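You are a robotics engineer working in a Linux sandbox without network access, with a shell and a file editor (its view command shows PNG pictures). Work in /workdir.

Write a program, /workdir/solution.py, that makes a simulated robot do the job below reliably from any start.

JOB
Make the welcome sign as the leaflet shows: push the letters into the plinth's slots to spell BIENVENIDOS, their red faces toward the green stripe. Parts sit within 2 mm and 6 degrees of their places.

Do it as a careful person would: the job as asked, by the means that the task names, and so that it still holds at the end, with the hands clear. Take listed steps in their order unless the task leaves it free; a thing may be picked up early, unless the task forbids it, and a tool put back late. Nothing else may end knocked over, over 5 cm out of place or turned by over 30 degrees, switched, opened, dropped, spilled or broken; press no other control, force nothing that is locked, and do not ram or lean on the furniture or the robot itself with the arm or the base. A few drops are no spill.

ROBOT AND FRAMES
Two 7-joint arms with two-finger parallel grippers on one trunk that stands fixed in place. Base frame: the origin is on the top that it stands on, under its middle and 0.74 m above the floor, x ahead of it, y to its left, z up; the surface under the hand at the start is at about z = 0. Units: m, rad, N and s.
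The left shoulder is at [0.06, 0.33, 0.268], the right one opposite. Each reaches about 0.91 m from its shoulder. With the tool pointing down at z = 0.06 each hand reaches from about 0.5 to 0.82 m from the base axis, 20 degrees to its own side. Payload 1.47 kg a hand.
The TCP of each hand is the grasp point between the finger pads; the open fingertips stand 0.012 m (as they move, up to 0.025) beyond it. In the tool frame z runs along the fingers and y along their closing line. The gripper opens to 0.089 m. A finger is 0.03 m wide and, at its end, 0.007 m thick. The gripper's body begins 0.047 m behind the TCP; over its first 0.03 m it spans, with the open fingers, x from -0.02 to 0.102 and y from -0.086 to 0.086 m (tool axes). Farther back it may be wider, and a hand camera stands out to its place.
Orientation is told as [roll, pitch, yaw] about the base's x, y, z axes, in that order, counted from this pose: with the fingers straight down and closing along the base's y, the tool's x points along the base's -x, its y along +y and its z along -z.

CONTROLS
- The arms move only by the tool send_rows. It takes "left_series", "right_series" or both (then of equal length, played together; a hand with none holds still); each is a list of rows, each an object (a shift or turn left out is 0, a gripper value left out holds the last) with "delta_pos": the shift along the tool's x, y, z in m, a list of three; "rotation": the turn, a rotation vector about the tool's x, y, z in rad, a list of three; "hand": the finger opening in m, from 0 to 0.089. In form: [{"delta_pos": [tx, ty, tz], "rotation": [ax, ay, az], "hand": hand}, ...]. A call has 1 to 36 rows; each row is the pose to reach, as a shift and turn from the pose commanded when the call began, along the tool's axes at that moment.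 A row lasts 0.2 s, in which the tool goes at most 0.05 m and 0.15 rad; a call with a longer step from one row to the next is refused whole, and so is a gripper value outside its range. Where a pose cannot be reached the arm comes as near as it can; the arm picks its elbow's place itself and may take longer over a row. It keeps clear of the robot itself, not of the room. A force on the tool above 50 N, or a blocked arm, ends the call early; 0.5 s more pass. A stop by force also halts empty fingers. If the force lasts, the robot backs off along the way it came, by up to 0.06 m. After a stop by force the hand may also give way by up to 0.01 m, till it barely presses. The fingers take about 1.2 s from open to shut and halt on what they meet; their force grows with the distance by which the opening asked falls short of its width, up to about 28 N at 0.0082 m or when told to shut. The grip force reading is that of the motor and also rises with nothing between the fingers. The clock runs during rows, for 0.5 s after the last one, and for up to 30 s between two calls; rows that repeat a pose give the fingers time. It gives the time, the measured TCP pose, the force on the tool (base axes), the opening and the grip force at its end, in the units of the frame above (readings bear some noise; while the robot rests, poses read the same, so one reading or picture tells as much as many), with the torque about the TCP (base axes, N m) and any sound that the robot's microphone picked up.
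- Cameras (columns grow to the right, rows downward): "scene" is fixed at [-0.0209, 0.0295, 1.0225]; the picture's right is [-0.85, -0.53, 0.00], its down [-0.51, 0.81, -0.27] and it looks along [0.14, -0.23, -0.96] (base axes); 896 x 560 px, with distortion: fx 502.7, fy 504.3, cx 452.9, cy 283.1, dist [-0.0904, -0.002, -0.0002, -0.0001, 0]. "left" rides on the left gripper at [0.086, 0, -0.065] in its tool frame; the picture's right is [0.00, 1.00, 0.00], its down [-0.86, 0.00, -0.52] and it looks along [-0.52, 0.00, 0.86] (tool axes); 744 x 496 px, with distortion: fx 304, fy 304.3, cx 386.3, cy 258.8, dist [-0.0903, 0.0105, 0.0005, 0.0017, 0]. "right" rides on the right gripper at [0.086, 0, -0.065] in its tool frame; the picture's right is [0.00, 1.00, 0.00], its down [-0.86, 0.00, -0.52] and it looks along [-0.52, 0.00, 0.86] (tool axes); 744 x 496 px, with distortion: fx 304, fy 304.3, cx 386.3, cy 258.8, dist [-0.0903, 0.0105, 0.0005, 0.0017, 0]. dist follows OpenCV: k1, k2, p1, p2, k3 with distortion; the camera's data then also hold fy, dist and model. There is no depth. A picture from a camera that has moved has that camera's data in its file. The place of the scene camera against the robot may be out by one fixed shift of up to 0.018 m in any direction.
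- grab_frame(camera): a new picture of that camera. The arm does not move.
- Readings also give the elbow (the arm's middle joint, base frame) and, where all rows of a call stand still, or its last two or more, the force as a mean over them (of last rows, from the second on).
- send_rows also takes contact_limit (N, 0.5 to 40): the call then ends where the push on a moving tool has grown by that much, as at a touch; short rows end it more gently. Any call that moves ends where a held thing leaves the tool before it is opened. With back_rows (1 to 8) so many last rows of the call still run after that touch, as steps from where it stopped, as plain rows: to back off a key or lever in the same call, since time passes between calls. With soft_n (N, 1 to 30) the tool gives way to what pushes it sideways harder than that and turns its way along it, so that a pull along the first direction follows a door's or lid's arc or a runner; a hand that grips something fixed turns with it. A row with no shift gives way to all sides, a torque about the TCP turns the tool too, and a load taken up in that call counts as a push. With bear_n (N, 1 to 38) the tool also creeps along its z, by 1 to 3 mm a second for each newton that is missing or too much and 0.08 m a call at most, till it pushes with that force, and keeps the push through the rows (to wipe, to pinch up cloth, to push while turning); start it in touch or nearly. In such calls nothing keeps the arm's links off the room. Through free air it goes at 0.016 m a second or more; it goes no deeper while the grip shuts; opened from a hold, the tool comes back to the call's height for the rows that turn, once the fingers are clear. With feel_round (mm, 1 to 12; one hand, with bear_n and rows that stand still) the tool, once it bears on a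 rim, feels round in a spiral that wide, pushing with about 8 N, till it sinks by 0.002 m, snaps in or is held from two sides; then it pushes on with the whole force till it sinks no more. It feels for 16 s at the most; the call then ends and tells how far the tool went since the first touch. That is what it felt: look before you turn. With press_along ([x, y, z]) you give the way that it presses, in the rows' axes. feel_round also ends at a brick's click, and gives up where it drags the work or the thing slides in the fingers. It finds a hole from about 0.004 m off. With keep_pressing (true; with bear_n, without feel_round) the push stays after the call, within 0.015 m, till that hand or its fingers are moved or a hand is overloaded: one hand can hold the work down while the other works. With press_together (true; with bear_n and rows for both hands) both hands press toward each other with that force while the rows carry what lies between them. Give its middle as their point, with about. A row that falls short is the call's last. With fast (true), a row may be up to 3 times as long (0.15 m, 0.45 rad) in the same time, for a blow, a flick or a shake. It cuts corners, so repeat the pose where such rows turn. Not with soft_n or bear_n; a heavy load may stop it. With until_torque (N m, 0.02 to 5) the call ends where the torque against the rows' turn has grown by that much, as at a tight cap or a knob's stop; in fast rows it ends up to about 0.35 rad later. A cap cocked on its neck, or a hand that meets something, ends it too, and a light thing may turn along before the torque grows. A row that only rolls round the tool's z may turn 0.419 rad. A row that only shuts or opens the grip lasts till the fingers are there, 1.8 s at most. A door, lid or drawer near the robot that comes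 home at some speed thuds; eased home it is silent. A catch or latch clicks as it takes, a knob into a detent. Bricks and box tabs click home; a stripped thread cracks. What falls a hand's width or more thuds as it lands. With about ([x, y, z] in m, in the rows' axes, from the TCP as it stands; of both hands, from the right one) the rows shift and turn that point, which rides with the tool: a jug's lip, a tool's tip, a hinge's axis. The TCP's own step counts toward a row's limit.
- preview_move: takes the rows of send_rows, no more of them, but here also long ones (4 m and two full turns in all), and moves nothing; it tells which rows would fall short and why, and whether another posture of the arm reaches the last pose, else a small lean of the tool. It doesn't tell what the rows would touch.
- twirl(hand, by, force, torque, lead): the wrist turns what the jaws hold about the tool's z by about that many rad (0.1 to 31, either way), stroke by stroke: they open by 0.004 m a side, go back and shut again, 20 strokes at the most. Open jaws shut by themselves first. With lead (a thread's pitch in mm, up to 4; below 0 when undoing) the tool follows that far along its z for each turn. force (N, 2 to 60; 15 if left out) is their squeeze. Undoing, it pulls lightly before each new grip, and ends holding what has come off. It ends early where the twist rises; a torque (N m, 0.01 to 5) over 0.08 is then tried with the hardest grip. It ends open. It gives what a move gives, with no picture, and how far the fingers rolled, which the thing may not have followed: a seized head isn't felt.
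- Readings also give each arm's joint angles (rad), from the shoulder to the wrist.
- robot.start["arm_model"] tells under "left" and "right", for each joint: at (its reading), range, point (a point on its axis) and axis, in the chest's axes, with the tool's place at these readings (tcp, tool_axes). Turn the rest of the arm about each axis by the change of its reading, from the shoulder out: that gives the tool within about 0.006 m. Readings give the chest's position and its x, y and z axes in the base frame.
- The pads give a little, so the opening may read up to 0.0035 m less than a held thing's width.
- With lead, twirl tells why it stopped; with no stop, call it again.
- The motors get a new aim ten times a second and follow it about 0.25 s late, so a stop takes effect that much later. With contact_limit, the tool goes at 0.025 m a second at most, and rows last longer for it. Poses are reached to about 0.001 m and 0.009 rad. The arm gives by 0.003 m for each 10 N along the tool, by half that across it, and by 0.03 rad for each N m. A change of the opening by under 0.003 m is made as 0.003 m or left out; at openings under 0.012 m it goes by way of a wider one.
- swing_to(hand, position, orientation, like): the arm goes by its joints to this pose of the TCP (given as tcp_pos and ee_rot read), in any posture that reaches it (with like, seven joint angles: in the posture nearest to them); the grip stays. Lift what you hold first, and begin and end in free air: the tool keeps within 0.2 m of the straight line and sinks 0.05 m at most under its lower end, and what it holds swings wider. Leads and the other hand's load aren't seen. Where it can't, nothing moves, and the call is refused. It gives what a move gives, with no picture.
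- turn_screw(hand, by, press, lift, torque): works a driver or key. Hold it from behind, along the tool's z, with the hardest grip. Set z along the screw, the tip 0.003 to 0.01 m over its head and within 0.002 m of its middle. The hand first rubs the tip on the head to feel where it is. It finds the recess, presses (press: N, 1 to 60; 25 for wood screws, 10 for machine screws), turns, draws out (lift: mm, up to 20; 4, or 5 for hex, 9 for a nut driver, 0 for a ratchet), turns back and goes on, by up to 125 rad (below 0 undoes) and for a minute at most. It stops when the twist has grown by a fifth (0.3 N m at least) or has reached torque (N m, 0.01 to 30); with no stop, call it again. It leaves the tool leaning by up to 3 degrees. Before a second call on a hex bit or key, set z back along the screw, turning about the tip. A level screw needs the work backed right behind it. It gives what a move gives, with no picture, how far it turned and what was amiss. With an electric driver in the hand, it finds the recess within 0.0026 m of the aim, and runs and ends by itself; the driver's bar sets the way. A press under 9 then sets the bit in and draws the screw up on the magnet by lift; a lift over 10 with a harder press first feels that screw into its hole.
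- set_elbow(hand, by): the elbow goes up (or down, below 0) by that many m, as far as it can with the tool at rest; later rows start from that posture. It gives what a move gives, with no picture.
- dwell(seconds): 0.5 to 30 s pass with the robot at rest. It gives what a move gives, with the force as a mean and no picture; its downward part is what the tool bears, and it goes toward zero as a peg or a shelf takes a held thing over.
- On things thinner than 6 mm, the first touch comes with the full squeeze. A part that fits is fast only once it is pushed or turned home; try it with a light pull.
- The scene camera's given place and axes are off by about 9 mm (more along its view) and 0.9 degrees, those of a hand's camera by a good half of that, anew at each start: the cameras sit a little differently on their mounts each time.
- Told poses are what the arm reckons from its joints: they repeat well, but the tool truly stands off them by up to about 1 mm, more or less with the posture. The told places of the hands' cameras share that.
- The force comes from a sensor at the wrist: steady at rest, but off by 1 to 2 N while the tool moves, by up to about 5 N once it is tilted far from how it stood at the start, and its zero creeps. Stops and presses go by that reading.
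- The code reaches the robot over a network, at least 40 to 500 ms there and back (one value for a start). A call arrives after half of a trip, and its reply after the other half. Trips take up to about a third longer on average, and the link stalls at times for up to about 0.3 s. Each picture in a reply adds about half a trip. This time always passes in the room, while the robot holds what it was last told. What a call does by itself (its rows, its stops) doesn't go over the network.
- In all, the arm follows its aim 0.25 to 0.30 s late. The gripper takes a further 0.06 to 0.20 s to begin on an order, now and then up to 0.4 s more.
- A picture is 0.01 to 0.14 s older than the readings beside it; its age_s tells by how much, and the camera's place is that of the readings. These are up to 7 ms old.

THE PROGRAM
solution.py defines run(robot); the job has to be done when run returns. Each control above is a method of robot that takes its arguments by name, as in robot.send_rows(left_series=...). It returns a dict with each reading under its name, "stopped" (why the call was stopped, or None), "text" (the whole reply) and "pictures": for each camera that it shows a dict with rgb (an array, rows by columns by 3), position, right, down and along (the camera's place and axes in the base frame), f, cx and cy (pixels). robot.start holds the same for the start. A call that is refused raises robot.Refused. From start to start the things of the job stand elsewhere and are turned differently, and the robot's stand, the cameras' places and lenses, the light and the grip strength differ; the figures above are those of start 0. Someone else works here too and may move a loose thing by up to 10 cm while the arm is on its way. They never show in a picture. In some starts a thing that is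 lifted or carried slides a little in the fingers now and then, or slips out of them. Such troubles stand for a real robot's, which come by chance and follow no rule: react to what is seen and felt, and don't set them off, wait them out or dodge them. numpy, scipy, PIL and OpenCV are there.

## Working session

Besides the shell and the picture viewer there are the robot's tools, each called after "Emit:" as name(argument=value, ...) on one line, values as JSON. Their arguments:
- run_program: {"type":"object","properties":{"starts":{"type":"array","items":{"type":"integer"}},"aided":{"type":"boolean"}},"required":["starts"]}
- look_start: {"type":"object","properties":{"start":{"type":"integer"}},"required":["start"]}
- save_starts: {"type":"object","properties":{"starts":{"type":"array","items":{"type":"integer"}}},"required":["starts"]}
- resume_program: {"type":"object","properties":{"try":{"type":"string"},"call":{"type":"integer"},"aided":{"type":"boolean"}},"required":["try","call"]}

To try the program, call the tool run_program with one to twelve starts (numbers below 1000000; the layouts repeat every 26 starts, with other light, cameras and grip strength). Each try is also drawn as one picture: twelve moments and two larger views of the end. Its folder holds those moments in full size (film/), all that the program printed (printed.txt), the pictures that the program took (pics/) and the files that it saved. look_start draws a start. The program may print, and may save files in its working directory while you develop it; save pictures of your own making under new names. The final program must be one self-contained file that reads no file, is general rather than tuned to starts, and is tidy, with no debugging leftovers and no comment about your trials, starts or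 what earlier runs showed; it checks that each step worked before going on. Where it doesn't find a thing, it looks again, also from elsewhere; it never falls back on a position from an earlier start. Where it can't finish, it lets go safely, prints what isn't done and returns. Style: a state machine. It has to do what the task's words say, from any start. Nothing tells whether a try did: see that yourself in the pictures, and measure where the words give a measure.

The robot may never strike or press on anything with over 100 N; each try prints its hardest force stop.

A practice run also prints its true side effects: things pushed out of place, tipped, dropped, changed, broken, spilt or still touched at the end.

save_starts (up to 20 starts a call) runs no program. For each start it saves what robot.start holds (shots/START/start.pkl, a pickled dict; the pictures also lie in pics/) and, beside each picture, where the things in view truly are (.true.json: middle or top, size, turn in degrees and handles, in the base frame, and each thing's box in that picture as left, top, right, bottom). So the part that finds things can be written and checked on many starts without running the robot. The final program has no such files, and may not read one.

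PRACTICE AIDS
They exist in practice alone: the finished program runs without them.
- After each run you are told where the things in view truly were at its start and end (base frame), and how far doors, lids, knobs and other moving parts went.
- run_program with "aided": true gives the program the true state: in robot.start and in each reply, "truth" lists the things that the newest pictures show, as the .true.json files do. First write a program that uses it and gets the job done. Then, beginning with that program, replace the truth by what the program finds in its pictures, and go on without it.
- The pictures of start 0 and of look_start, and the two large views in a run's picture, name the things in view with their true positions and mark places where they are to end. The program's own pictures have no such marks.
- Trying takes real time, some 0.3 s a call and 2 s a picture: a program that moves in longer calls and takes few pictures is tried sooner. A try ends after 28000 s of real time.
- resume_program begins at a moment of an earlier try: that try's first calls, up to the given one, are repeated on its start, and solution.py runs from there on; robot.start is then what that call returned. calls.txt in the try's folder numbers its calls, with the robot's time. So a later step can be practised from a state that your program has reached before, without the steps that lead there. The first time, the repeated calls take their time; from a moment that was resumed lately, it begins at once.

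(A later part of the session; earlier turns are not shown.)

```bash
cd /workdir; cat dev/src/d_vision.py dev/src/e_plinth.py dev/src/f1_letters.py
```

```text
# ---------------------------------------------------------------------------------------------
# Pictures and edge fitting
# ---------------------------------------------------------------------------------------------

def told_camera(data):
    axes = np.column_stack((data["right"], data["down"], data["along"]))
    return pose(data["position"], Rotation.from_matrix(axes).as_rotvec())


def sample(image, pixels):
    """An image's values at these pixels; zero outside of it."""
    flat = pixels.reshape(-1, 2).astype(np.float32)
    padded = np.vstack((flat, np.zeros((-len(flat) % 256, 2), np.float32))).reshape(-1, 256, 2)
    found = cv2.remap(image, padded, None, cv2.INTER_LINEAR).reshape(-1, *image.shape[2:])
    return found[:len(flat)].reshape(pixels.shape[:-1] + image.shape[2:])


class Picture:
    """A hand camera's picture, balanced to a white bench.  mount is the camera's pose in the tool's frame."""

    def __init__(self, data, tool, mount):
        self.tool, self.mount = tool, mount
        self.focal = np.array([data["f"], data.get("fy", data["f"])])
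        self.centre = np.array([data["cx"], data["cy"]])
        self.distortion = np.array(data.get("dist", np.zeros(5)), float)
        rgb = np.asarray(data["rgb"], np.float32)
        self.size = np.array(rgb.shape[1::-1])
        some = rgb[::6, ::6].reshape(-1, 3)
        bright = some[(some[:, 2] >= np.percentile(some[:, 2], 80)) & (some.max(axis=1) < 253)]
        self.rgb = rgb / np.maximum(np.median(bright if len(bright) else some, axis=0), 1)

    @property
    def frame(self):
        return self.tool @ self.mount

    def pixels(self, points):
        """Where points, given in the camera's frame, show in the picture; far outside if they do not."""
        depth = np.maximum(points[..., 2], 1e-3)
        x, y = points[..., 0] / depth, points[..., 1] / depth
        square = np.minimum(x * x + y * y, 3.0)
        k1, k2, p1, p2, k3 = self.distortion
        scale = 1 + square * (k1 + square * (k2 + square * k3))
        inside = square < 3.0
        u = x * scale + inside * (2 * p1 * x * y + p2 * (square + 2 * x * x))
        v = y * scale + inside * (2 * p2 * x * y + p1 * (square + 2 * y * y))
        return np.clip(np.stack((u, v), axis=-1) * self.focal + self.centre, -2e4, 2e4)

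    def project(self, points):
        return self.pixels(apply(inverse(self.frame), points))

    def shows(self, pixels, border=2):
        return ((pixels > border) & (pixels < self.size - 1 - border)).all(axis=-1)

    def rays(self, pixels):
        """The directions, in the base frame, in which these pixels look."""
        matrix = np.array([[self.focal[0], 0, self.centre[0]], [0, self.focal[1], self.centre[1]], [0, 0, 1]])
        flat = cv2.undistortPoints(np.array(pixels, float).reshape(-1, 1, 2), matrix, self.distortion)[:, 0]
        return unit(np.column_stack((flat, np.ones(len(flat)))) @ self.frame[:3, :3].T)

    def colours_at(self, points):
        return sample(self.rgb, self.project(points))


def is_tan(rgb, palest=0.68):
    r, g, b = np.moveaxis(rgb, -1, 0)
    return (r > 0.22) & (g > 0.66 * r) & (g < 0.98 * r) & (b < palest * r)


def is_dark(rgb):
    return rgb.max(axis=-1) < 0.45


def is_brown(rgb):
    r, g, b = np.moveaxis(rgb, -1, 0)
    return (r < 0.3) & (g > 0.45 * r) & (g < r + 0.01) & (b < 0.84 * r + 0.01)


def is_green(rgb):
    r, g, b = np.moveaxis(rgb, -1, 0)
    return (g > 1.2 * r + 0.02) & (g > 1.1 * b)


def is_red(rgb):
    """The letters' red, also where a sheen makes it pale."""
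    r, g, b = np.moveaxis(rgb, -1, 0)
    return (r > 0.12) & (r > 1.8 * g + 0.02) | (r > 0.4) & (r > 1.3 * g) & (b > 0.86 * g)


# Points on a thing's edges, in its own frame: where they are, the way along the edge, the way across
# it from the marked side to the other, and the weights of red, green and blue that fall across it.
Edges = namedtuple("Edges", "points along across weights")
RED_CHANNEL = (1, 0, 0)
WARMTH = (1, 0, -1)


def line_edges(corners, weights, spacing, trim=0.001):
    """Edges along a counter-clockwise outline in the plane z = 0, marked on its inside."""
    corners = np.array(corners, float)
    points, along = [], []
    for start, end in zip(corners, np.roll(corners, -1, axis=0)):
        length = np.linalg.norm(end - start) - 2 * trim
        count = int(np.ceil(length / spacing))
        for share in (np.arange(count) + 0.5) / max(count, 1):
            points.append((*(start + unit(end - start) * (trim + share * length)), 0))
            along.append((*unit(end - start), 0))
    return Edges(np.array(points), np.array(along), np.cross(along, UP), np.tile(weights, (len(points), 1)))


def join_edges(parts):
    return Edges(*(np.concatenate(columns) for columns in zip(*parts)))


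def rectangle(x, y, length, width):
    return [(x + a * length / 2, y + b * width / 2) for a, b in ((-1, -1), (1, -1), (1, 1), (-1, 1))]


Matches = namedtuple("Matches", "points pixels normals")


def match_edges(picture, seen_from, edges, reach, marked):
    """Finds a thing's edges within reach pixels of where they are expected.

    seen_from is the thing's pose in the camera's frame; marked tells the colour on the marked side.
    """
    pixels, ahead, outside = (picture.pixels(apply(seen_from, edges.points + 1e-4 * way))
                              for way in (0, edges.along, edges.across))
    tangents = unit(ahead - pixels)
    normals = tangents[:, ::-1] * (1, -1)
    normals *= np.sign(dot(normals, outside - pixels))[:, None]
    keep = picture.shows(pixels, reach + 4)
    if not keep.any():
        return Matches(np.zeros((0, 3)), np.zeros((0, 2)), np.zeros((0, 2)))
    pixels, tangents, normals = pixels[keep], tangents[keep], normals[keep]
    offsets = np.arange(-reach - 3, reach + 3.01, 0.5)
    lines = pixels[:, None] + offsets[:, None] * normals[:, None]
    profiles = sum(sample(picture.rgb, lines + side * tangents[:, None]) for side in (-0.8, 0, 0.8)) / 3
    values = dot(profiles, edges.weights[keep][:, None])
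    falls = cv2.GaussianBlur(values[:, :-2] - values[:, 2:], (7, 1), 1.2)
    rows = np.arange(len(falls))
    favoured = falls * (1 - 0.4 * (offsets[1:-1] / (reach + 1)) ** 2)
    peak = favoured[:, 5:-5].argmax(axis=1) + 5
    peak = peak + (falls[rows, peak + 1] > falls[rows, peak]) - (falls[rows, peak - 1] > falls[rows, peak])
    before, top, after = (falls[rows, peak + step] for step in (-1, 0, 1))
    shift = offsets[peak + 1] + 0.25 * (before - after) / np.minimum(before - 2 * top + after, -1e-9)
    good = (top >= before) & (top >= after) & (top > 0.02) & marked(profiles[rows, peak - 3])
    return Matches(edges.points[keep][good], (pixels + shift[:, None] * normals)[good], normals[good])


def misses(picture, seen_from, matches):
    return dot(picture.pixels(apply(seen_from, matches.points)) - matches.pixels, matches.normals)


Sighting = namedtuple("Sighting", "picture edges marked")


def fit(sightings, poses_for, spreads, reaches):
    """The unknowns that best lay the edges of each sighting onto its picture.

    poses_for(unknowns) gives the pose of each sighted thing in its camera's frame.  The unknowns are
    expected within their spreads of zero.  Also returns the edge points that agree, for each sighting.
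    """
    spreads = np.array(spreads, float)
    scaled = np.zeros(len(spreads))
    for reach in reaches:
        matched = [match_edges(s.picture, seen_from, s.edges, reach, s.marked)
                   for s, seen_from in zip(sightings, poses_for(scaled * spreads))]

        def errors(values):
            return np.concatenate([misses(s.picture, seen_from, matches) for s, seen_from, matches
                                   in zip(sightings, poses_for(values * spreads), matched)])

        now = errors(scaled)
        slopes = np.column_stack([(errors(scaled + step) - now) / 1e-3 for step in 1e-3 * np.eye(len(scaled))])
        for width in np.geomspace(reach, max(reach / 5, 0.5), 6):
            weights = 1 / (1 + (now / width) ** 2) ** 2
            normal = slopes.T @ (weights[:, None] * slopes) + np.eye(len(scaled))
            scaled = scaled - np.linalg.solve(normal, slopes.T @ (weights * now) + scaled)
            now = errors(scaled)
    agreeing = [matches.points[abs(misses(s.picture, seen_from, matches)) < 0.8]
                for s, seen_from, matches in zip(sightings, poses_for(scaled * spreads), matched)]
    return scaled * spreads, agreeing


def nudge(values):
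    return pose(values[:3], values[3:6])


def slid(frame, values):
    """The frame, shifted along its x and y and turned about its z."""
    return frame @ pose((values[0], values[1], 0), (0, 0, values[2]))


# ---------------------------------------------------------------------------------------------
# The plinth.  Its frame lies in the middle of its top, x in reading direction, y away from the stripe.
# ---------------------------------------------------------------------------------------------

WORD = "BIENVENIDOS"
PLINTH_LENGTH, PLINTH_WIDTH, PLINTH_HEIGHT = 0.445, 0.09, 0.038
SLOT_X = np.array([-186.7, -153.2, -121.3, -81.7, -38.6, 1.8, 41.4, 76.1, 109.3, 148.7, 187.5]) / 1000
SLOT_LENGTH, SLOT_WIDTH = 0.014, 0.009
STRIPE_Y, STRIPE_LENGTH, STRIPE_WIDTH = -0.034, 0.405, 0.0058
ARM_ERROR = (0.0005,) * 3 + (0.0012,) * 3
FINGER_WIDTH, FINGER_THICKNESS = 0.03, 0.007
FINGERTIP = 0.0233              # beyond the TCP, with the fingers half open
MOUNT_ERROR = (0.006,) * 3 + (0.012,) * 3


def plinth_edges(empty):
    """The edges on the plinth's top, with those of the empty slots, which are given by their numbers."""
    outline = line_edges(rectangle(0, 0, PLINTH_LENGTH, PLINTH_WIDTH), WARMTH, 0.005, 0.008)
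    stripe = rectangle(0, STRIPE_Y, STRIPE_LENGTH, STRIPE_WIDTH)
    slots = [rectangle(x, 0, SLOT_LENGTH, SLOT_WIDTH) for x in SLOT_X[empty]]
    return join_edges([outline, line_edges(stripe[::-1], RED_CHANNEL, 0.005, 0.0015)]
                      + [line_edges(slot[::-1], RED_CHANNEL, 0.0025, 0.0015) for slot in slots])


def plinth_likeness(pictures, plinths, empty):
    """How well the pictures bear out each of these poses of the plinth, and how much of it they show."""
    run = np.arange(-0.2, 0.201, 0.008)
    lengthwise = [(x, y) for x in np.linspace(-0.219, 0.219, 56) for y in (-0.022, 0.02, 0.04)]
    between = [(x + side * 0.011, 0) for x in SLOT_X[empty] for side in (-1, 1)]
    beyond = [(x, y) for x in (-0.226, 0.226) for y in np.linspace(-0.04, 0.04, 9)]
    holes = [(x + side * 0.004, 0) for x in SLOT_X[empty] for side in (-1, 1)]
    groups = ((lengthwise + between, is_tan, 1), ([(x, STRIPE_Y) for x in run], is_green, 3),
              (beyond, is_tan, -3), ([(x, -0.05) for x in run], is_tan, -1))
    total = np.zeros(len(plinths))
    for picture in pictures:
        def colours(flat):
            points = np.column_stack((np.reshape(flat, (-1, 2)), np.zeros((len(flat), 1)), np.ones(len(flat))))
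            return picture.colours_at(np.einsum("nij,kj->nki", plinths[:, :3], points))

        for flat, test, weight in groups:
            total += weight * test(colours(flat)).sum(axis=1)
        if holes:
            rims = colours(between)
            total += 3 * (is_tan(rims) & (colours(holes)[..., 0] < 0.75 * rims[..., 0])).sum(axis=1)
    return total


def guess_plinth(pictures, empty):
    """The plinth's pose to within a few mm, from its green stripe; None if the pictures do not show it."""
    step = 0.002
    grid = lattice(np.arange(0, 0.6, step), np.arange(-0.75, 0.55, step), [PLINTH_HEIGHT])[:, :, 0]
    guesses = []
    for picture in pictures:
        green = is_green(picture.colours_at(grid)).astype(np.uint8)
        count, labels = cv2.connectedComponents(cv2.dilate(green, np.ones((3, 3))))
        sizes = np.bincount(labels[green > 0], minlength=count)
        for label in np.argsort(-sizes)[:5]:
            points = grid[(labels == label) & (green > 0)]
            if len(points) < 40:
                continue
            middle = points.mean(axis=0)
            spread, axes = np.linalg.svd(points - middle, full_matrices=False)[1:]
            if spread[1] / np.sqrt(len(points)) > 0.004 or spread[0] < 4 * spread[1]:
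                continue
            for sense in (1, -1):
                line = pose(middle, np.arctan2(sense * axes[0, 1], sense * axes[0, 0]) * UP)
                guesses += [line @ pose((x, -STRIPE_Y, 0)) for x in np.arange(-0.2, 0.2, step)]
    if not guesses:
        return None
    scores = plinth_likeness(pictures, np.array(guesses), empty)
    return guesses[scores.argmax()] if scores.max() > 120 else None


def fit_plinth(picture, plinth, empty):
    """The plinth's pose as this picture shows it near the given one; None unless its edges bear that out."""
    def poses_for(values):
        return [inverse(picture.frame @ nudge(values[3:])) @ slid(plinth, values)]

    sighting = Sighting(picture, plinth_edges(empty), is_tan)
    values, (agreeing,) = fit([sighting], poses_for, (0.02, 0.02, 0.05) + ARM_ERROR, (6, 3, 2))
    crosswise = (abs(abs(agreeing[:, 0]) - PLINTH_LENGTH / 2) < 1e-4) | (abs(agreeing[:, 1]) < 0.004)
    NOTE("fit_plinth", len(agreeing), crosswise.sum(), values[:3])
    return slid(plinth, values) if len(agreeing) > 50 and crosswise.sum() > min(4 * len(empty), 8) else None


def fingertip_edges(gap):
    """The outer edges and the ends of the half-open fingertips on the camera's side, in the tool's frame."""
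    outer = gap / 2 + FINGER_THICKNESS
    rows = []
    for side in (-1, 1):
        rows += [((side * outer, FINGERTIP - back), (0, 1), (side, 0)) for back in np.linspace(0.001, 0.011, 11)]
        rows += [((side * (outer - inward), FINGERTIP), (1, 0), (0, 1)) for inward in np.linspace(0.001, 0.004, 7)]
    points, along, across = (np.insert(np.array(column, float), 0, 0, axis=1) for column in zip(*rows))
    return Edges(points + (FINGER_WIDTH / 2, 0, 0), along, across, np.tile(-np.array(RED_CHANNEL), (len(rows), 1)))


def guess_mount(pictures, gap):
    """The camera's mount to within a few mm, from where the pictures show the dark fingertips."""
    edges = fingertip_edges(gap)
    shifts = lattice(*[np.arange(-0.021, 0.022, 0.0015)] * 3).reshape(-1, 1, 3)
    contrast = np.zeros(len(shifts))
    for picture in pictures:
        for side in (-1, 1):
            points = apply(picture.tool, edges.points + side * 0.001 * edges.across - shifts)
            contrast -= side * is_dark(picture.colours_at(points)).sum(axis=1)
    return shifted(pictures[0].mount, shifts[contrast >= contrast.max() - 1].mean(axis=(0, 1)))


def calibrate(pictures, gap, empty):
    """A hand camera's mount and the plinth's pose, from pictures of the plinth and the fingertips.

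    The pictures are taken from several sides.  Returns None unless each of them bears the result out.
    """
    sightings = ([Sighting(picture, plinth_edges(empty), is_tan) for picture in pictures]
                 + [Sighting(picture, fingertip_edges(gap), is_dark) for picture in pictures])

    def attempt(mount):
        for picture in pictures:
            picture.mount = mount
        guess = guess_plinth(pictures, empty)
        if guess is None:
            return 0, None, None

        def poses_for(values):
            placed, camera = raised(slid(guess, values), values[3]), mount @ nudge(values[4:])
            return ([inverse(picture.tool @ camera @ nudge(values[10 + 6 * k:])) @ placed
                     for k, picture in enumerate(pictures)] + [inverse(camera)] * len(pictures))

        spreads = (0.02, 0.02, 0.05, 0.001) + MOUNT_ERROR + ARM_ERROR * len(pictures)
        values, agreeing = fit(sightings, poses_for, spreads, (10, 7, 4, 2, 2))
        return min(map(len, agreeing[:len(pictures)])), mount @ nudge(values[4:]), slid(guess, values)

    rough, tips = guess_mount(pictures, gap), pose((FINGER_WIDTH / 2, 0, FINGERTIP))
    tilts = lattice((0, -0.025, 0.025), (0, -0.025, 0.025), [0]).reshape(-1, 3)
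    support, *result = max((attempt(tips @ pose(turn=tilt) @ inverse(tips) @ rough) for tilt in tilts),
                           key=lambda tried: tried[0])
    NOTE("calibrate", support)
    return result if support > 160 else None


# ---------------------------------------------------------------------------------------------
# The letters.  A letter's frame lies under the middle of its foot bar, x in reading direction,
# y away from the red face, z up.
# ---------------------------------------------------------------------------------------------

THICKNESS, LETTER_HEIGHT = 0.009, 0.061
TAB_WIDTH, TAB_LENGTH = 0.014, 0.012
LETTER_MIDDLE = np.array([0, 0, (LETTER_HEIGHT - TAB_LENGTH) / 2])
FOOT_GAP = 0.0005               # between a seated letter's foot bar and the top it stands in
RED = (1, -1, 0)
LEGIBLE = 0.7                   # the least likeness to a glyph that counts

# The red faces in mm, as x, z, x, z, ...: the outline counter-clockwise, then the holes clockwise.
FACES = {
    "B": [(-17.4, 0, 17.4, 0, 17.4, 5, 8.5, 5, 13.5, 8, 16.5, 13, 17.4, 19, 17, 26, 15.5, 30.5, 12, 34, 15, 37.5,
           16.3, 43, 16.3, 51, 14.5, 56, 10.5, 59.7, 4, 61, -17.4, 61),
          (-3.6, 28.5, 0, 28.5, 3, 26.5, 3.6, 22, 3, 18, 0, 16, -3.6, 16),
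          (-3.6, 49.8, 0, 49.8, 2.6, 47.5, 2.6, 41, 0, 39, -3.6, 39)],
    "D": [(-17.2, 0, 17.2, 0, 17.2, 5, 8.5, 5, 13.5, 9, 16.3, 15, 17.2, 22, 17.2, 44, 16, 52, 13, 57, 8.5, 60,
           3, 61, -17.2, 61),
          (-3.3, 50.3, 0, 50.3, 2.5, 48.5, 3.3, 45, 3.3, 21, 2.5, 17.5, 0, 15.7, -3.3, 15.7)],
    "E": [(-15.9, 0, 15.9, 0, 15.9, 15.5, -2, 15.5, -2, 28, 8.5, 28, 8.5, 39, -2, 39, -2, 50.3, 15, 50.3, 15, 61,
           -15.9, 61)],
    "I": [(-11, 0, 11, 0, 11, 5, 6.9, 5, 6.9, 61, -6.9, 61, -6.9, 5, -11, 5)],
    "N": [(-18.6, 0, 18.6, 0, 18.6, 61, 4.7, 61, 4.7, 30, -3.7, 61, -18.6, 61), (-5, 35, 3.5, 5, -5, 5)],
    "O": [(-17.2, 0, 17.2, 0, 17.2, 5, 8.5, 5, 13.5, 9, 16.3, 15, 17.2, 22, 17.2, 43, 16.2, 51, 13, 57, 7.5, 60.3,
           0, 61.3, -7.5, 60.3, -13, 57, -16.2, 51, -17.2, 43, -17.2, 22, -16.3, 15, -13.5, 9, -8.5, 5, -17.2, 5),
          (-3.5, 47, -1.8, 50.3, 1.8, 50.3, 3.5, 47, 3.5, 18, 1.8, 15, -1.8, 15, -3.5, 18)],
    "S": [(-16.6, 0, 16.6, 0, 16.6, 5, 8.5, 5, 13, 8.5, 15.7, 13, 16.6, 19, 15.5, 26, 11.5, 32, 5, 37.5, -1, 42,
           -3, 46, -2.5, 49.5, 0, 50.8, 2.3, 49, 3, 43.5, 15.8, 43.5, 15.3, 51, 12.5, 57, 7, 60.3, 0, 61.3,
           -7, 60.3, -12.5, 57, -15.8, 51.5, -16.6, 46, -15, 39.5, -11, 34, -4, 28.7, 1.5, 24, 3.2, 19.5, 2.5, 16.5,
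           0, 15, -2.7, 16.5, -3.5, 22.8, -16.3, 22.8, -16, 15, -13.5, 9, -8.5, 5, -16.6, 5)],
    "V": [(-19.4, 0, 19.4, 0, 19.4, 5, 7.8, 5, 19.4, 61, 5.3, 61, 0.3, 26, -4.9, 61, -19.4, 61, -7.8, 5, -19.4, 5)]}
TAB = np.array([(-7, 0), (-7, -10.5), (-5.5, -12), (5.5, -12), (7, -10.5), (7, 0)]) / 1000
FACE_GRID = np.array([(x, z) for x in np.arange(-0.022, 0.0221, 0.002) for z in np.arange(-0.003, 0.0651, 0.002)])
FRONT, BACK = -1, 1


def on_side(flat, side):
    """Points given by their x and z, on the front (red) or back (tan) side of a letter."""
    return np.insert(np.asarray(flat, float), 1, side * THICKNESS / 2, axis=-1)


class Glyph:
    """The shape of one kind of letter."""

    def __init__(self, name):
        self.name = name
        self.loops = [np.reshape(loop, (-1, 2)) / 1000 for loop in FACES[name]]
        self.half_width = self.loops[0][:, 0].max()
        self.rim = np.vstack((self.loops[0], TAB))
        self.corners = np.vstack([on_side(self.rim, side) for side in (FRONT, BACK)])
        self.cover = np.clip(0.5 + self.depth_inside(FACE_GRID) / 0.002, 0, 1)

    def depth_inside(self, flat):
        """How far each point lies inside of the red face's outline."""
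        depths = np.array([[cv2.pointPolygonTest(loop.astype(np.float32) * 1000, tuple(point * 1000), True)
                            for point in flat] for loop in self.loops]) / 1000
        depths[1:] *= -1
        return depths.min(axis=0)


GLYPHS = {name: Glyph(name) for name in FACES}


def face_likeness(picture, places, half_width=np.inf):
    """How like each glyph's red face (columns) the picture is at each place of a letter (rows), from -1 to 1."""
    window = abs(FACE_GRID[:, 0]) < half_width
    points = on_side(FACE_GRID[window], FRONT) @ places[:, :3, :3].transpose(0, 2, 1) + places[:, None, :3, 3]
    rgb = picture.colours_at(points)
    paint = (rgb @ RED) * is_red(rgb)
    paint = np.clip(paint / np.maximum(0.7 * np.percentile(paint, 80, axis=1, keepdims=True), 0.06), 0, 1)
    covers = np.array([glyph.cover[window] for glyph in GLYPHS.values()])
    return unit(paint - paint.mean(axis=1, keepdims=True)) @ unit(covers - covers.mean(axis=1, keepdims=True)).T


def facing(picture, place):
    """The cosine of the angle at which the camera sees a letter's red face; zero if it is out of the picture."""
    corners = apply(place, [(x, 0, z) for x in (-0.02, 0.02) for z in (0, LETTER_HEIGHT)])
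    cosine = unit(corners.mean(axis=0) - picture.frame[:3, 3]) @ place[:3, 1]
    return cosine * picture.shows(picture.project(corners)).all()


def stands_at(picture, glyph, place):
    """Whether the picture shows this letter's red face in a slot, within 2 mm of its height and 6 degrees of upright."""
    if facing(picture, place) < 0.4:
        return False
    offsets = list(product(np.arange(-3, 4) * 0.0006, np.arange(-4, 10) * 0.0006, np.radians(np.arange(-8, 9, 2))))
    places = place @ np.array([pose((x, 0, z), (0, turn, 0)) for x, z, turn in offsets])
    likeness = face_likeness(picture, places, glyph.half_width + 0.0025)
    own = likeness[:, list(GLYPHS).index(glyph.name)]
    _, z, turn = offsets[own.argmax()]
    NOTE("stands", glyph.name, "%.2f %.2f %.2f" % (facing(picture, place), own.max(), likeness.max()), np.multiply(offsets[own.argmax()], (1000, 1000, 57.3)).round(1))
    return own.max() > max(LEGIBLE, likeness.max() - 0.015) and abs(z) < 0.002 and abs(turn) < np.radians(5)
```

```bash
cd /workdir; cat dev/src/f2_racks.py dev/src/f3_hold.py dev/src/f4_loose.py
```

```text
# ---------------------------------------------------------------------------------------------
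# The racks.  A rack's frame lies in the middle of its top, with its slots along x.
# ---------------------------------------------------------------------------------------------

RACK_LENGTH, RACK_WIDTH, RACK_HEIGHT = 0.115, 0.164, 0.018
RACK_SLOTS = [(x, y) for x in (-0.03, 0.03) for y in (-0.06, 0, 0.06)]
HALF_TURN = pose(turn=np.pi * UP)


def is_rack_grey(rgb):
    r, g, b = np.moveaxis(rgb, -1, 0)
    return (b > 0.92 * r) & (b < 1.5 * r) & (g > 0.92 * r) & (g < 1.1 * b) & (b > 0.12) & (b < 0.8)


def guess_racks(picture):
    """The poses, to within a few mm, of the grey plates with red or tan letters that the picture shows."""
    step, half = 0.002, 60
    grid = lattice(np.arange(-0.15, 0.65, step), np.arange(-0.85, 0.6, step), [RACK_HEIGHT])[:, :, 0]
    rgb = cv2.blur(picture.colours_at(grid), (2, 2))
    light, blueness = rgb.max(axis=-1), rgb[..., 2] / (rgb[..., 0] + 1e-6)
    shade = light / np.clip(cv2.morphologyEx(light, cv2.MORPH_CLOSE, np.ones((101, 101))), 0.3, 1)
    grey = is_rack_grey(rgb) & (shade > 0.3) & (shade < np.where(blueness > 1.06, 0.8, 0.55))
    bench = ~grey & (shade > np.where(blueness > 1, 0.7, 0.6))
    around = lattice(*[np.arange(-half, half + 1) * step] * 2)
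    yaws, scores = np.radians(np.arange(0, 180, 3)), []
    for yaw in yaws:
        local = around @ pose(turn=yaw * UP)[:2, :2]
        outside = (abs(local) - (RACK_LENGTH / 2, RACK_WIDTH / 2)).max(axis=-1)
        kernel = ((outside < 0) * 2.0 - (outside < 0.012)).astype(np.float32)
        scores.append(cv2.filter2D(grey.astype(np.float32) - bench, -1, kernel) / (outside < 0).sum())
    best, turns, found = np.max(scores, axis=0), np.argmax(scores, axis=0), []
    while best.max() > 0.5:
        index = np.unravel_index(best.argmax(), best.shape)
        distances = np.linalg.norm(grid - grid[index], axis=-1)
        if is_red(rgb[distances < 0.14]).sum() > 30:
            found.append(pose(grid[index], yaws[turns[index]] * UP))
        best[distances < 0.15] = 0
    return found


def rack_edges(picture, rack):
    """The rim of a rack's top: darker side walls show beyond it toward the camera, the bench elsewhere."""
    edges = line_edges(rectangle(0, 0, RACK_LENGTH, RACK_WIDTH), (0, 0, 1), 0.003, 0.008)
    eye = apply(inverse(rack), picture.frame[:3, 3])
    wall = dot(unit(eye - edges.points), edges.across)
    clear = (wall > 0.2) | (wall < -0.02)
    return Edges(*(column[clear] for column in edges._replace(weights=edges.weights * np.sign(wall)[:, None])))


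def fit_rack(pictures, rack, doubt):
    """A rack's pose as the pictures show it within about doubt of the given one; None unless its rim bears that out."""
    def poses_for(values):
        return [inverse(picture.frame @ nudge(values[3 + 6 * k:])) @ slid(rack, values)
                for k, picture in enumerate(pictures)]

    sightings = [Sighting(picture, rack_edges(picture, rack), is_rack_grey) for picture in pictures]
    spreads = (doubt, doubt, 4 * doubt) + ARM_ERROR * len(pictures)
    values, agreeing = fit(sightings, poses_for, spreads, (3 + round(doubt * 900), 6, 3, 2))
    NOTE("fit_rack", *map(len, agreeing), values[:3])
    return slid(rack, values) if sum(map(len, agreeing)) > 40 * len(pictures) - 10 else None


def seat(top, x, y=0.0):
    """The pose of a letter that is home in the slot at this point of a plinth's or rack's top."""
    return top @ pose((x, y, FOOT_GAP))


Reading = namedtuple("Reading", "place likeness")


def read_slot(pictures, place):
    """The pose of the letter that the pictures show in a slot, and how like each glyph it is."""
    leeway = np.array([pose((x, y, 0)) for x in (-0.0012, 0, 0.0012) for y in (-0.0008, 0, 0.0008)])
    readings = []
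    for turned in (place, place @ HALF_TURN):
        total, weights = np.zeros(len(GLYPHS)), 1e-9
        for picture in pictures:
            cosine = facing(picture, turned)
            if cosine > 0.15:
                likeness = face_likeness(picture, turned @ leeway).max(axis=0)
                weight = (cosine * max(likeness.max(), 0) ** 3 / apart(picture.frame, place)[0]) ** 2
                total, weights = total + weight * likeness, weights + weight
        readings.append(Reading(turned, total / weights))
    return max(readings, key=lambda reading: reading.likeness.max())


Letter = namedtuple("Letter", "glyph place")


def spell(readings, wanted):
    """The letters that the readings give for the wanted ones, each reading used once."""
    kinds = [list(GLYPHS).index(name) for name in wanted]
    likeness = np.reshape([reading.likeness for reading in readings], (-1, len(GLYPHS)))
    fitting = likeness[:, kinds] * (likeness[:, kinds] > likeness.max(axis=1, keepdims=True) - 0.015)
    return [Letter(GLYPHS[wanted[column]], readings[row].place)
            for row, column in zip(*linear_sum_assignment(-fitting)) if fitting[row, column] > LEGIBLE]


# ---------------------------------------------------------------------------------------------
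# A letter in the fingers.  Its hold is its pose in the tool's frame.  It is gripped from above by its
# faces, with the hand's camera ahead of it in reading direction.
# ---------------------------------------------------------------------------------------------

OPENING = 0.03
GRIP_HEIGHT = 0.051             # of the TCP over the letter's foot
MOST_TILT = 0.3                 # of a letter in the fingers, if it is to go into its slot
PIVOT = 0.02                    # beyond the TCP: a pushed letter turns between the fingertips
SLIDE_SPREADS = np.array([0.0012, 0.005, 0.025])


def usual_hold(glyph):
    """A narrow letter is gripped off its middle, so that the fingers miss the letter before it."""
    ahead = max(FINGER_WIDTH / 2 + 0.0025 - glyph.half_width, 0)
    return inverse(pose((ahead, 0, GRIP_HEIGHT), (np.pi, 0, 0)))


def slipped(hold, slide):
    """The hold after a slide between the pads: along the tool's x, along its z and about its y."""
    return pose((slide[0], 0, slide[1] + PIVOT), (0, slide[2], 0)) @ raised(hold, -PIVOT)


def slide_between(before, after):
    step = raised(after, -PIVOT) @ inverse(raised(before, -PIVOT))
    return np.array([step[0, 3], step[2, 3], turn_of(step)[1]])


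def rim_bearings(eye, hold, glyph):
    """The angles under which the hand's camera, at eye in the tool's frame, sees a held letter's corners."""
    x, _, z = (apply(hold, on_side(glyph.rim, 0)) - eye).T
    return np.arctan2(z, -x), np.hypot(x, z)


def outline_spread(picture, hold, glyph):
    """How far, in rad, a held letter's dark outline reaches beyond what is expected, at its top and at its foot.

    Where an end of the outline does not show against its background, that is infinite.
    """
    eye = picture.mount[:3, 3]
    corners, distances = rim_bearings(eye, hold, glyph)
    beyond = np.arange(-np.ptp(corners) / 2, 0.2, 0.0008)
    spread = np.full(2, np.inf)
    for end, (sense, corner) in enumerate(((-1, corners.argmin()), (1, corners.argmax()))):
        scan = corners[corner] + sense * beyond
        arc = eye[::2] + distances[corner] * np.column_stack((-np.cos(scan), np.sin(scan)))
        light = np.mean([picture.colours_at(apply(picture.tool, on_side(arc, side)))[:, :2]
                         for side in (-0.3, 0, 0.3)], axis=(0, 2))
        lit = np.flatnonzero(np.minimum(light[:-12], light[12:]) > 0.24)
        if len(lit) and 20 <= lit[0] < len(light) - 30:
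            near = np.arange(max(lit[0] - 60, 12), lit[0] + 12)     # a soft shadow may lie between edge and light
            sharpest = near[((light[near + 5] - light[near - 5]) / (light[near + 5] + 0.15)).argmax()]
            edge = slice(sharpest - 10, sharpest + 12)
            rising = np.maximum.accumulate(light[edge])
            spread[end] = np.interp((rising[0] + rising[-1]) / 2, rising, beyond[edge])
    return spread


def estimate_hold(picture, hold, glyph, resting=False):
    """The hold that explains the letter's outline in a picture, and maybe that it is resting on the plinth."""
    spread = outline_spread(picture, hold, glyph)

    def outline(slide):
        corners = rim_bearings(picture.mount[:3, 3], slipped(hold, slide), glyph)[0]
        return np.array([-corners.min(), corners.max()])

    def errors(slide):
        top, foot = np.where(np.isfinite(spread), outline(slide) - outline(np.zeros(3)) - spread, 0) / (0.005, 0.003)
        along, down, turn = slide / SLIDE_SPREADS
        found = [foot, along, *np.arcsinh((top, down, turn))]       # these three are at times far off
        if resting:
            lowest = apply(picture.tool @ slipped(hold, slide), on_side(glyph.rim, 0))[:, 2].min()
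            found.append((lowest - PLINTH_HEIGHT) / 0.0004)
        return found

    fits = [least_squares(errors, (0, sag, 0), x_scale=SLIDE_SPREADS) for sag in (0.0, 0.02)]
    return slipped(hold, min(fits, key=lambda result: result.cost).x)


# ---------------------------------------------------------------------------------------------
# Finding a loose letter among the known things
# ---------------------------------------------------------------------------------------------

RED_PAINT, BARE_WOOD, DARK_EDGE = range(3)
ANY_COLOUR = [RED_PAINT, BARE_WOOD, DARK_EDGE]
PRINT_WIDTH = 0.372             # of the red print in the middle of the leaflet

# A box: the pose of its middle, its half lengths, and which of the letters' colours it may show.
Box = namedtuple("Box", "frame half colours")


def box(frame, corner, opposite, colours=ANY_COLOUR):
    return Box(frame @ pose(np.add(corner, opposite) / 2), abs(np.subtract(corner, opposite)) / 2, colours)


def slab(top, length, width, depth, colours):
    return box(top, (-length / 2, -width / 2, -depth), (length / 2, width / 2, 0), colours)


def box_distance(points, boxes):
    """How far each point is from the nearest box; below zero inside of one."""
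    least = np.full(points.shape[:-1], np.inf)
    for frame, half, _ in boxes:
        beyond = abs(apply(inverse(frame), points)) - half
        outside = np.linalg.norm(np.maximum(beyond, 0), axis=-1)
        least = np.minimum(least, outside + np.minimum(beyond.max(axis=-1), 0))
    return least


def letter_box(glyph, place):
    return box(place, (-glyph.half_width, -THICKNESS / 2, 0), (glyph.half_width, THICKNESS / 2, LETTER_HEIGHT))


def fixture_boxes(plinth, racks):
    slots = [seat(plinth, x) for x in SLOT_X] + [seat(rack, *spot) for rack in racks for spot in RACK_SLOTS]
    return ([box(np.eye(4), (-3, -3, -0.01), (-0.01, 3, 0)),
             slab(plinth, PLINTH_LENGTH, PLINTH_WIDTH, 0.0005, [BARE_WOOD]),
             slab(raised(plinth, -0.0005), PLINTH_LENGTH, PLINTH_WIDTH, PLINTH_HEIGHT, [DARK_EDGE])]
            + [slab(rack, RACK_LENGTH, RACK_WIDTH, 0.0005, []) for rack in racks]
            + [slab(raised(rack, -0.0005), RACK_LENGTH, RACK_WIDTH, RACK_HEIGHT, [DARK_EDGE]) for rack in racks]
            + [slab(slot, SLOT_LENGTH, SLOT_WIDTH, 0.001, [BARE_WOOD, DARK_EDGE]) for slot in slots])


def easel_box(easel):
    face = easel.foot @ pose(turn=(LEAFLET_SLOPE, 0, 0))
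    return box(face, (-easel.half_width, 0, -0.1), (easel.half_width, LEAFLET_LENGTH, 0.001))


def fingertip(gap):
    """How far the fingertips stand beyond the TCP: the fingers swing on links."""
    return np.sqrt(0.055 ** 2 - (gap / 2 - 0.009) ** 2) - 0.03


def gripper_boxes(tool, gap):
    tip, inner = fingertip(gap), gap / 2
    joints = ((0, 0.017, 0, FINGER_THICKNESS), (0.017, 0.037, 0, 0.011), (0.037, 0.054, 0, 0.021),
              (0.054, 0.1, -inner, 0.038))
    fingers = [box(tool, (-FINGER_WIDTH / 2, side * (inner + inside), tip - start),
                   (FINGER_WIDTH / 2, side * (inner + outside), tip - end))
               for start, end, inside, outside in joints for side in (-1, 1)]
    return fingers + [box(tool, (-0.022, -0.05, -0.077), (0.022, 0.05, -0.047)),
                      box(tool, (-0.04, -0.055, -0.15), (0.04, 0.055, -0.077)),
                      box(tool, (0.06, -0.025, -0.11), (0.105, 0.025, -0.047))]


def cast(picture, boxes):
    """For each pixel, how far off the nearest box is and which colours it may show, with some leeway."""
    pixels = lattice(*(np.arange(0.5, size, 2) for size in picture.size)).transpose(1, 0, 2)
    rays, eye = picture.rays(pixels).T.astype(np.float32), picture.frame[:3, 3]
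    depth, colours = np.full(rays.shape[1], 9, np.float32), np.zeros((rays.shape[1], 3), np.uint8)
    for frame, half, shown in boxes:
        start = apply(inverse(frame), eye)[:, None].astype(np.float32)
        slopes = 1 / (frame[:3, :3].T.astype(np.float32) @ rays + 1e-9)
        middle, spread = -start * slopes, abs(slopes) * half[:, None].astype(np.float32)
        enter, leave = (middle - spread).max(axis=0), (middle + spread).min(axis=0)
        hit = (enter > 0) & (enter < leave) & (enter < depth)
        depth[hit], colours[hit] = enter[hit], np.isin(ANY_COLOUR, shown)
    depth = cv2.erode(depth.reshape(pixels.shape[:2]), np.ones((3, 3)))
    colours = cv2.dilate(colours.reshape(*pixels.shape[:2], 3), np.ones((5, 5)))
    return [cv2.resize(image, tuple(picture.size), interpolation=cv2.INTER_NEAREST) for image in (depth, colours)]


class Evidence:
    """What a picture tells of a letter that is not among the known boxes.

    A letter's colour speaks for it where the boxes do not explain it; any other colour speaks against it.
    """

    def __init__(self, picture, boxes, gap):
        self.picture = picture
        self.supports = [support for support in boxes if support.colours == [DARK_EDGE]]
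        self.depth, expected = cast(picture, boxes + gripper_boxes(picture.tool, gap))
        rgb = cv2.GaussianBlur(picture.rgb, (0, 0), 0.6)
        light = np.maximum(rgb[..., 0], 1.3 * rgb[..., 1])
        line = (light < 0.6 * cv2.morphologyEx(light, cv2.MORPH_CLOSE, np.ones((11, 11)))) & ~is_green(rgb)
        seen = np.stack((is_red(rgb), is_tan(rgb), line | is_brown(rgb)), axis=-1)
        self.news = (seen & (expected == 0)).astype(np.float32)
        seen[..., BARE_WOOD] = is_tan(rgb, 0.82)        # wood with a sheen on it looks like the walls
        self.votes = self.news - ~seen
        self.softened = {}

    def soft_votes(self, leeway):
        """The votes for points that may be this many pixels off, with the depth of the known things."""
        if leeway not in self.softened:
            votes = cv2.dilate(self.votes, np.ones((leeway // 2 * 2 + 1,) * 2))
            self.softened[leeway] = np.dstack((cv2.GaussianBlur(votes, (0, 0), 0.7 + leeway / 2), self.depth))
        return self.softened[leeway]

    def weigh(self, surface, places, leeway):
        """How many pixels each patch of a letter's surface would cover at each place, and their votes."""
        seen_from = (inverse(self.picture.frame) @ places).astype(np.float32)
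        axes = seen_from[:, :3, :3].transpose(0, 2, 1)
        points = surface.points @ axes + seen_from[:, None, :3, 3]
        distances = np.linalg.norm(points, axis=-1)
        found = sample(self.soft_votes(leeway), self.picture.pixels(points))
        areas = -dot(surface.areas @ axes, points) / distances ** 3 * self.picture.focal.prod()
        areas *= (areas > 0) & (distances < found[..., 3] + 0.004)
        return areas, found[:, np.arange(len(surface.colours)), surface.colours]


def find_leaflet(evidences, guess):
    """The easel on whose face the pictures agree about the leaflet's red print; None if they do not."""
    face = lattice(np.arange(-0.45, 0.45, 0.004), np.arange(0.02, LEAFLET_LENGTH, 0.004), [0]).reshape(-1, 3)
    face = apply(pose(turn=(LEAFLET_SLOPE, 0, 0)), face)
    inks = [cv2.GaussianBlur(evidence.news[..., RED_PAINT], (0, 0), 1.5) for evidence in evidences]

    def agreement(foot):
        points = apply(foot, face)
        ink = np.array([sample(image, evidence.picture.project(points)) for image, evidence in zip(inks, evidences)])
        return (ink.sum(axis=0) ** 2 - (ink ** 2).sum(axis=0)) / 2

    foot = guess
    for step, shifts, turns in ((0.008, 14, 10), (0.002, 4, 4)):
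        tried = lattice([0], np.arange(-shifts, shifts + 1) * step, np.arange(-turns, turns + 1) * step * 5)
        foot = max((slid(foot, values) for values in tried.reshape(-1, 3)), key=lambda at: agreement(at).sum())
    printed = np.sort(face[agreement(foot) > 0.5, 0])
    NOTE("leaflet", len(printed), printed[[3, -4]] if len(printed) > 8 else None)
    if len(printed) < 80 or printed[-4] - printed[3] > LEAFLET_WIDTH:
        return None
    first, last = printed[[3, -4]]
    doubt = abs(PRINT_WIDTH - (last - first)) + 0.002
    return Easel(slid(foot, ((first + last) / 2, 0, 0)), (LEAFLET_WIDTH + doubt) / 2)


# Patches of a letter's surface: where they are, their areas as outward vectors, their colours.
Surface = namedtuple("Surface", "points areas colours")


def surface_of(glyph, spacing):
    flat = lattice(np.arange(-0.0195, 0.02, spacing), np.arange(spacing / 2 - TAB_LENGTH, LETTER_HEIGHT, spacing))
    flat = flat.reshape(-1, 2)
    tab = (flat[:, 1] < 0) & (abs(flat[:, 0]) < TAB_WIDTH / 2)
    flat, tab = (column[tab | (glyph.depth_inside(flat) > 0)] for column in (flat, tab))
    parts = [(on_side(flat, side), np.tile((0, side * spacing ** 2, 0), (len(flat), 1)),
              np.where(tab | (side == BACK), BARE_WOOD, RED_PAINT)) for side in (FRONT, BACK)]
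    outline = np.vstack((glyph.loops[0][:1], TAB, glyph.loops[0][1:]))
    for loop in [outline] + glyph.loops[1:]:
        loop = np.vstack((loop, loop[:1]))
        run = np.append(0, np.cumsum(np.linalg.norm(np.diff(loop, axis=0), axis=1)))
        ends = np.column_stack([np.interp(np.linspace(0, run[-1], int(run[-1] / spacing)), run, axis)
                                for axis in loop.T])
        for side in (-0.5, 0.5):
            outward = on_side(np.diff(ends, axis=0)[:, ::-1] * (1, -1), 0) * THICKNESS / 2
            parts.append((on_side((ends[1:] + ends[:-1]) / 2, side), outward, np.full(len(outward), DARK_EDGE)))
    points, areas, colours = map(np.concatenate, zip(*parts))
    return Surface(points.astype(np.float32), areas.astype(np.float32), colours)


def jiggled(places, shifts, turns):
    """Letters' poses, shifted and turned about their middles by amounts in the base frame."""
    moved = places @ pose(LETTER_MIDDLE)
    moved[..., :3, :3] = Rotation.from_rotvec(turns.reshape(-1, 3)).as_matrix().reshape(*turns.shape, 3) @ moved[..., :3, :3]
    moved[..., :3, 3] += shifts
    return moved @ pose(-LETTER_MIDDLE)


# A letter's pose, the votes for it in each picture, and the share of its surface that the pictures deny.
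Find = namedtuple("Find", "place votes denied")


def settle(evidences, glyph, places, stages, rng, pinched=None):
    """The pose near the given ones that the evidence bears out best, by ever finer random steps.

    A stage is the leeway in pixels, the size of the steps and how many poses are followed up.
    A letter that is pinched along an axis can only turn about that.
    """
    corners, freedom = glyph.corners, np.eye(3) if pinched is None else np.outer(pinched, pinched)
    for leeway, step, kept in stages:
        surface = surface_of(glyph, min(0.002 + leeway * 0.0004, 0.005))

        def merit(tried):
            points = corners @ np.swapaxes(tried[..., :3, :3], -1, -2) + tried[..., None, :3, 3]
            above = np.where(corners[:, 2] < 0, np.inf, box_distance(points, evidences[0].supports))
            sunk = np.maximum(-np.minimum(above, points[..., 2]).min(axis=-1), 0)
            votes = sum(dot(*evidence.weigh(surface, tried.reshape(-1, 4, 4), leeway)) for evidence in evidences)
            return votes.reshape(sunk.shape) - 2e5 * len(evidences) * sunk

        places = places[np.argsort(-merit(places))[:kept]]
        for _ in range(5):
            steps = rng.normal(0, step, (2, len(places), 40, 3)) * rng.uniform(0, 1.5, (2, len(places), 40, 1))
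            steps[:, :, 0] = 0
            tried = jiggled(np.repeat(places[:, None], 40, axis=1), steps[0], steps[1] @ freedom / 0.02)
            places = tried[np.arange(len(tried)), merit(tried).argmax(axis=1)]
    place = places[merit(places).argmax()]
    areas, votes = np.concatenate([evidence.weigh(surface, place[None], 0) for evidence in evidences], axis=2)[:, 0]
    return Find(place, areas @ votes / len(evidences), areas[votes < -0.5].sum() / (areas.sum() + 1e-9))


ROUGH_STAGES = ((8, 0.005, 40), (4, 0.003, 16))
FINE_STAGES = ((2, 0.0015, 12), (0, 0.0008, 8), (0, 0.0004, 3))
HELD_STAGES = ((8, 0.004, 12), (4, 0.002, 12), (0, 0.002, 8), (0, 0.001, 8), (0, 0.0007, 4), (0, 0.0004, 3))


def likely_spots(evidences, around, within):
    """The points where the pictures show most of the letters' colours unexplained, the likeliest first."""
    span = np.arange(-within, within, 0.006)
    grid = lattice(around[0] + span, around[1] + span, (0.005, 0.024, 0.043, 0.06, 0.075)).reshape(-1, 3)
    total, seen = np.zeros(len(grid)), np.zeros(len(grid))
    for evidence in evidences:
        news = cv2.GaussianBlur(evidence.news @ np.float32((1, 1, 0.5)), (0, 0), 9)
        found = sample(np.dstack((news, evidence.depth)), evidence.picture.project(grid))
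        visible = np.linalg.norm(grid - evidence.picture.frame[:3, 3], axis=1) < found[:, 1] + 0.01
        total, seen = total + np.sqrt(found[:, 0]) * visible, seen + visible
    scores, spots = total / (seen + 0.5), []
    while scores.max() > 0.12 and len(spots) < 4:
        spots.append(grid[scores.argmax()])
        scores[np.linalg.norm(grid[:, :2] - spots[-1][:2], axis=1) < 0.035] = 0
    return spots


def levelled(place):
    """A letter that seems to lie nearly flat on the bench, a rack or the plinth lies quite flat."""
    middle, normal = apply(place, LETTER_MIDDLE), place[:3, 1] * np.sign(place[2, 1])
    for level in np.array((0, RACK_HEIGHT, PLINTH_HEIGHT)) + THICKNESS / 2:
        if normal[2] > np.cos(0.1) and abs(middle[2] - level) < 0.002:
            return pose((*middle[:2], level), np.cross(normal, UP)) @ pose(-middle) @ place
    return place


def locate(evidences, glyph, spot, rng):
    """The letter's pose near a spot: flat, upright, on its side or leaning."""
    rests = Rotation.create_group("O").as_matrix()
    yaws = Rotation.from_rotvec(np.outer(np.radians(np.arange(0, 90, 10)), UP)).as_matrix()
    turns = np.concatenate((np.tile((yaws[:, None] @ rests).reshape(-1, 3, 3), (8, 1, 1)),
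                            Rotation.from_quat(rng.normal(size=(1000, 4))).as_matrix()))
    places = np.tile(np.eye(4), (len(turns), 1, 1))
    places[:, :3, :3] = turns
    places[:, :3, 3] = spot - turns @ LETTER_MIDDLE + rng.normal(0, 0.007, (len(turns), 3))
    rough = settle(evidences, glyph, places, ROUGH_STAGES + FINE_STAGES[:1], rng).place
    flips = [pose(middle, np.pi * axis) @ pose(-middle) for axis in np.eye(4, 3)
             for middle in (LETTER_MIDDLE, LETTER_HEIGHT / 2 * UP)]
    return settle(evidences, glyph, np.repeat(rough @ flips, 2, axis=0), ROUGH_STAGES[1:] + FINE_STAGES, rng)
```

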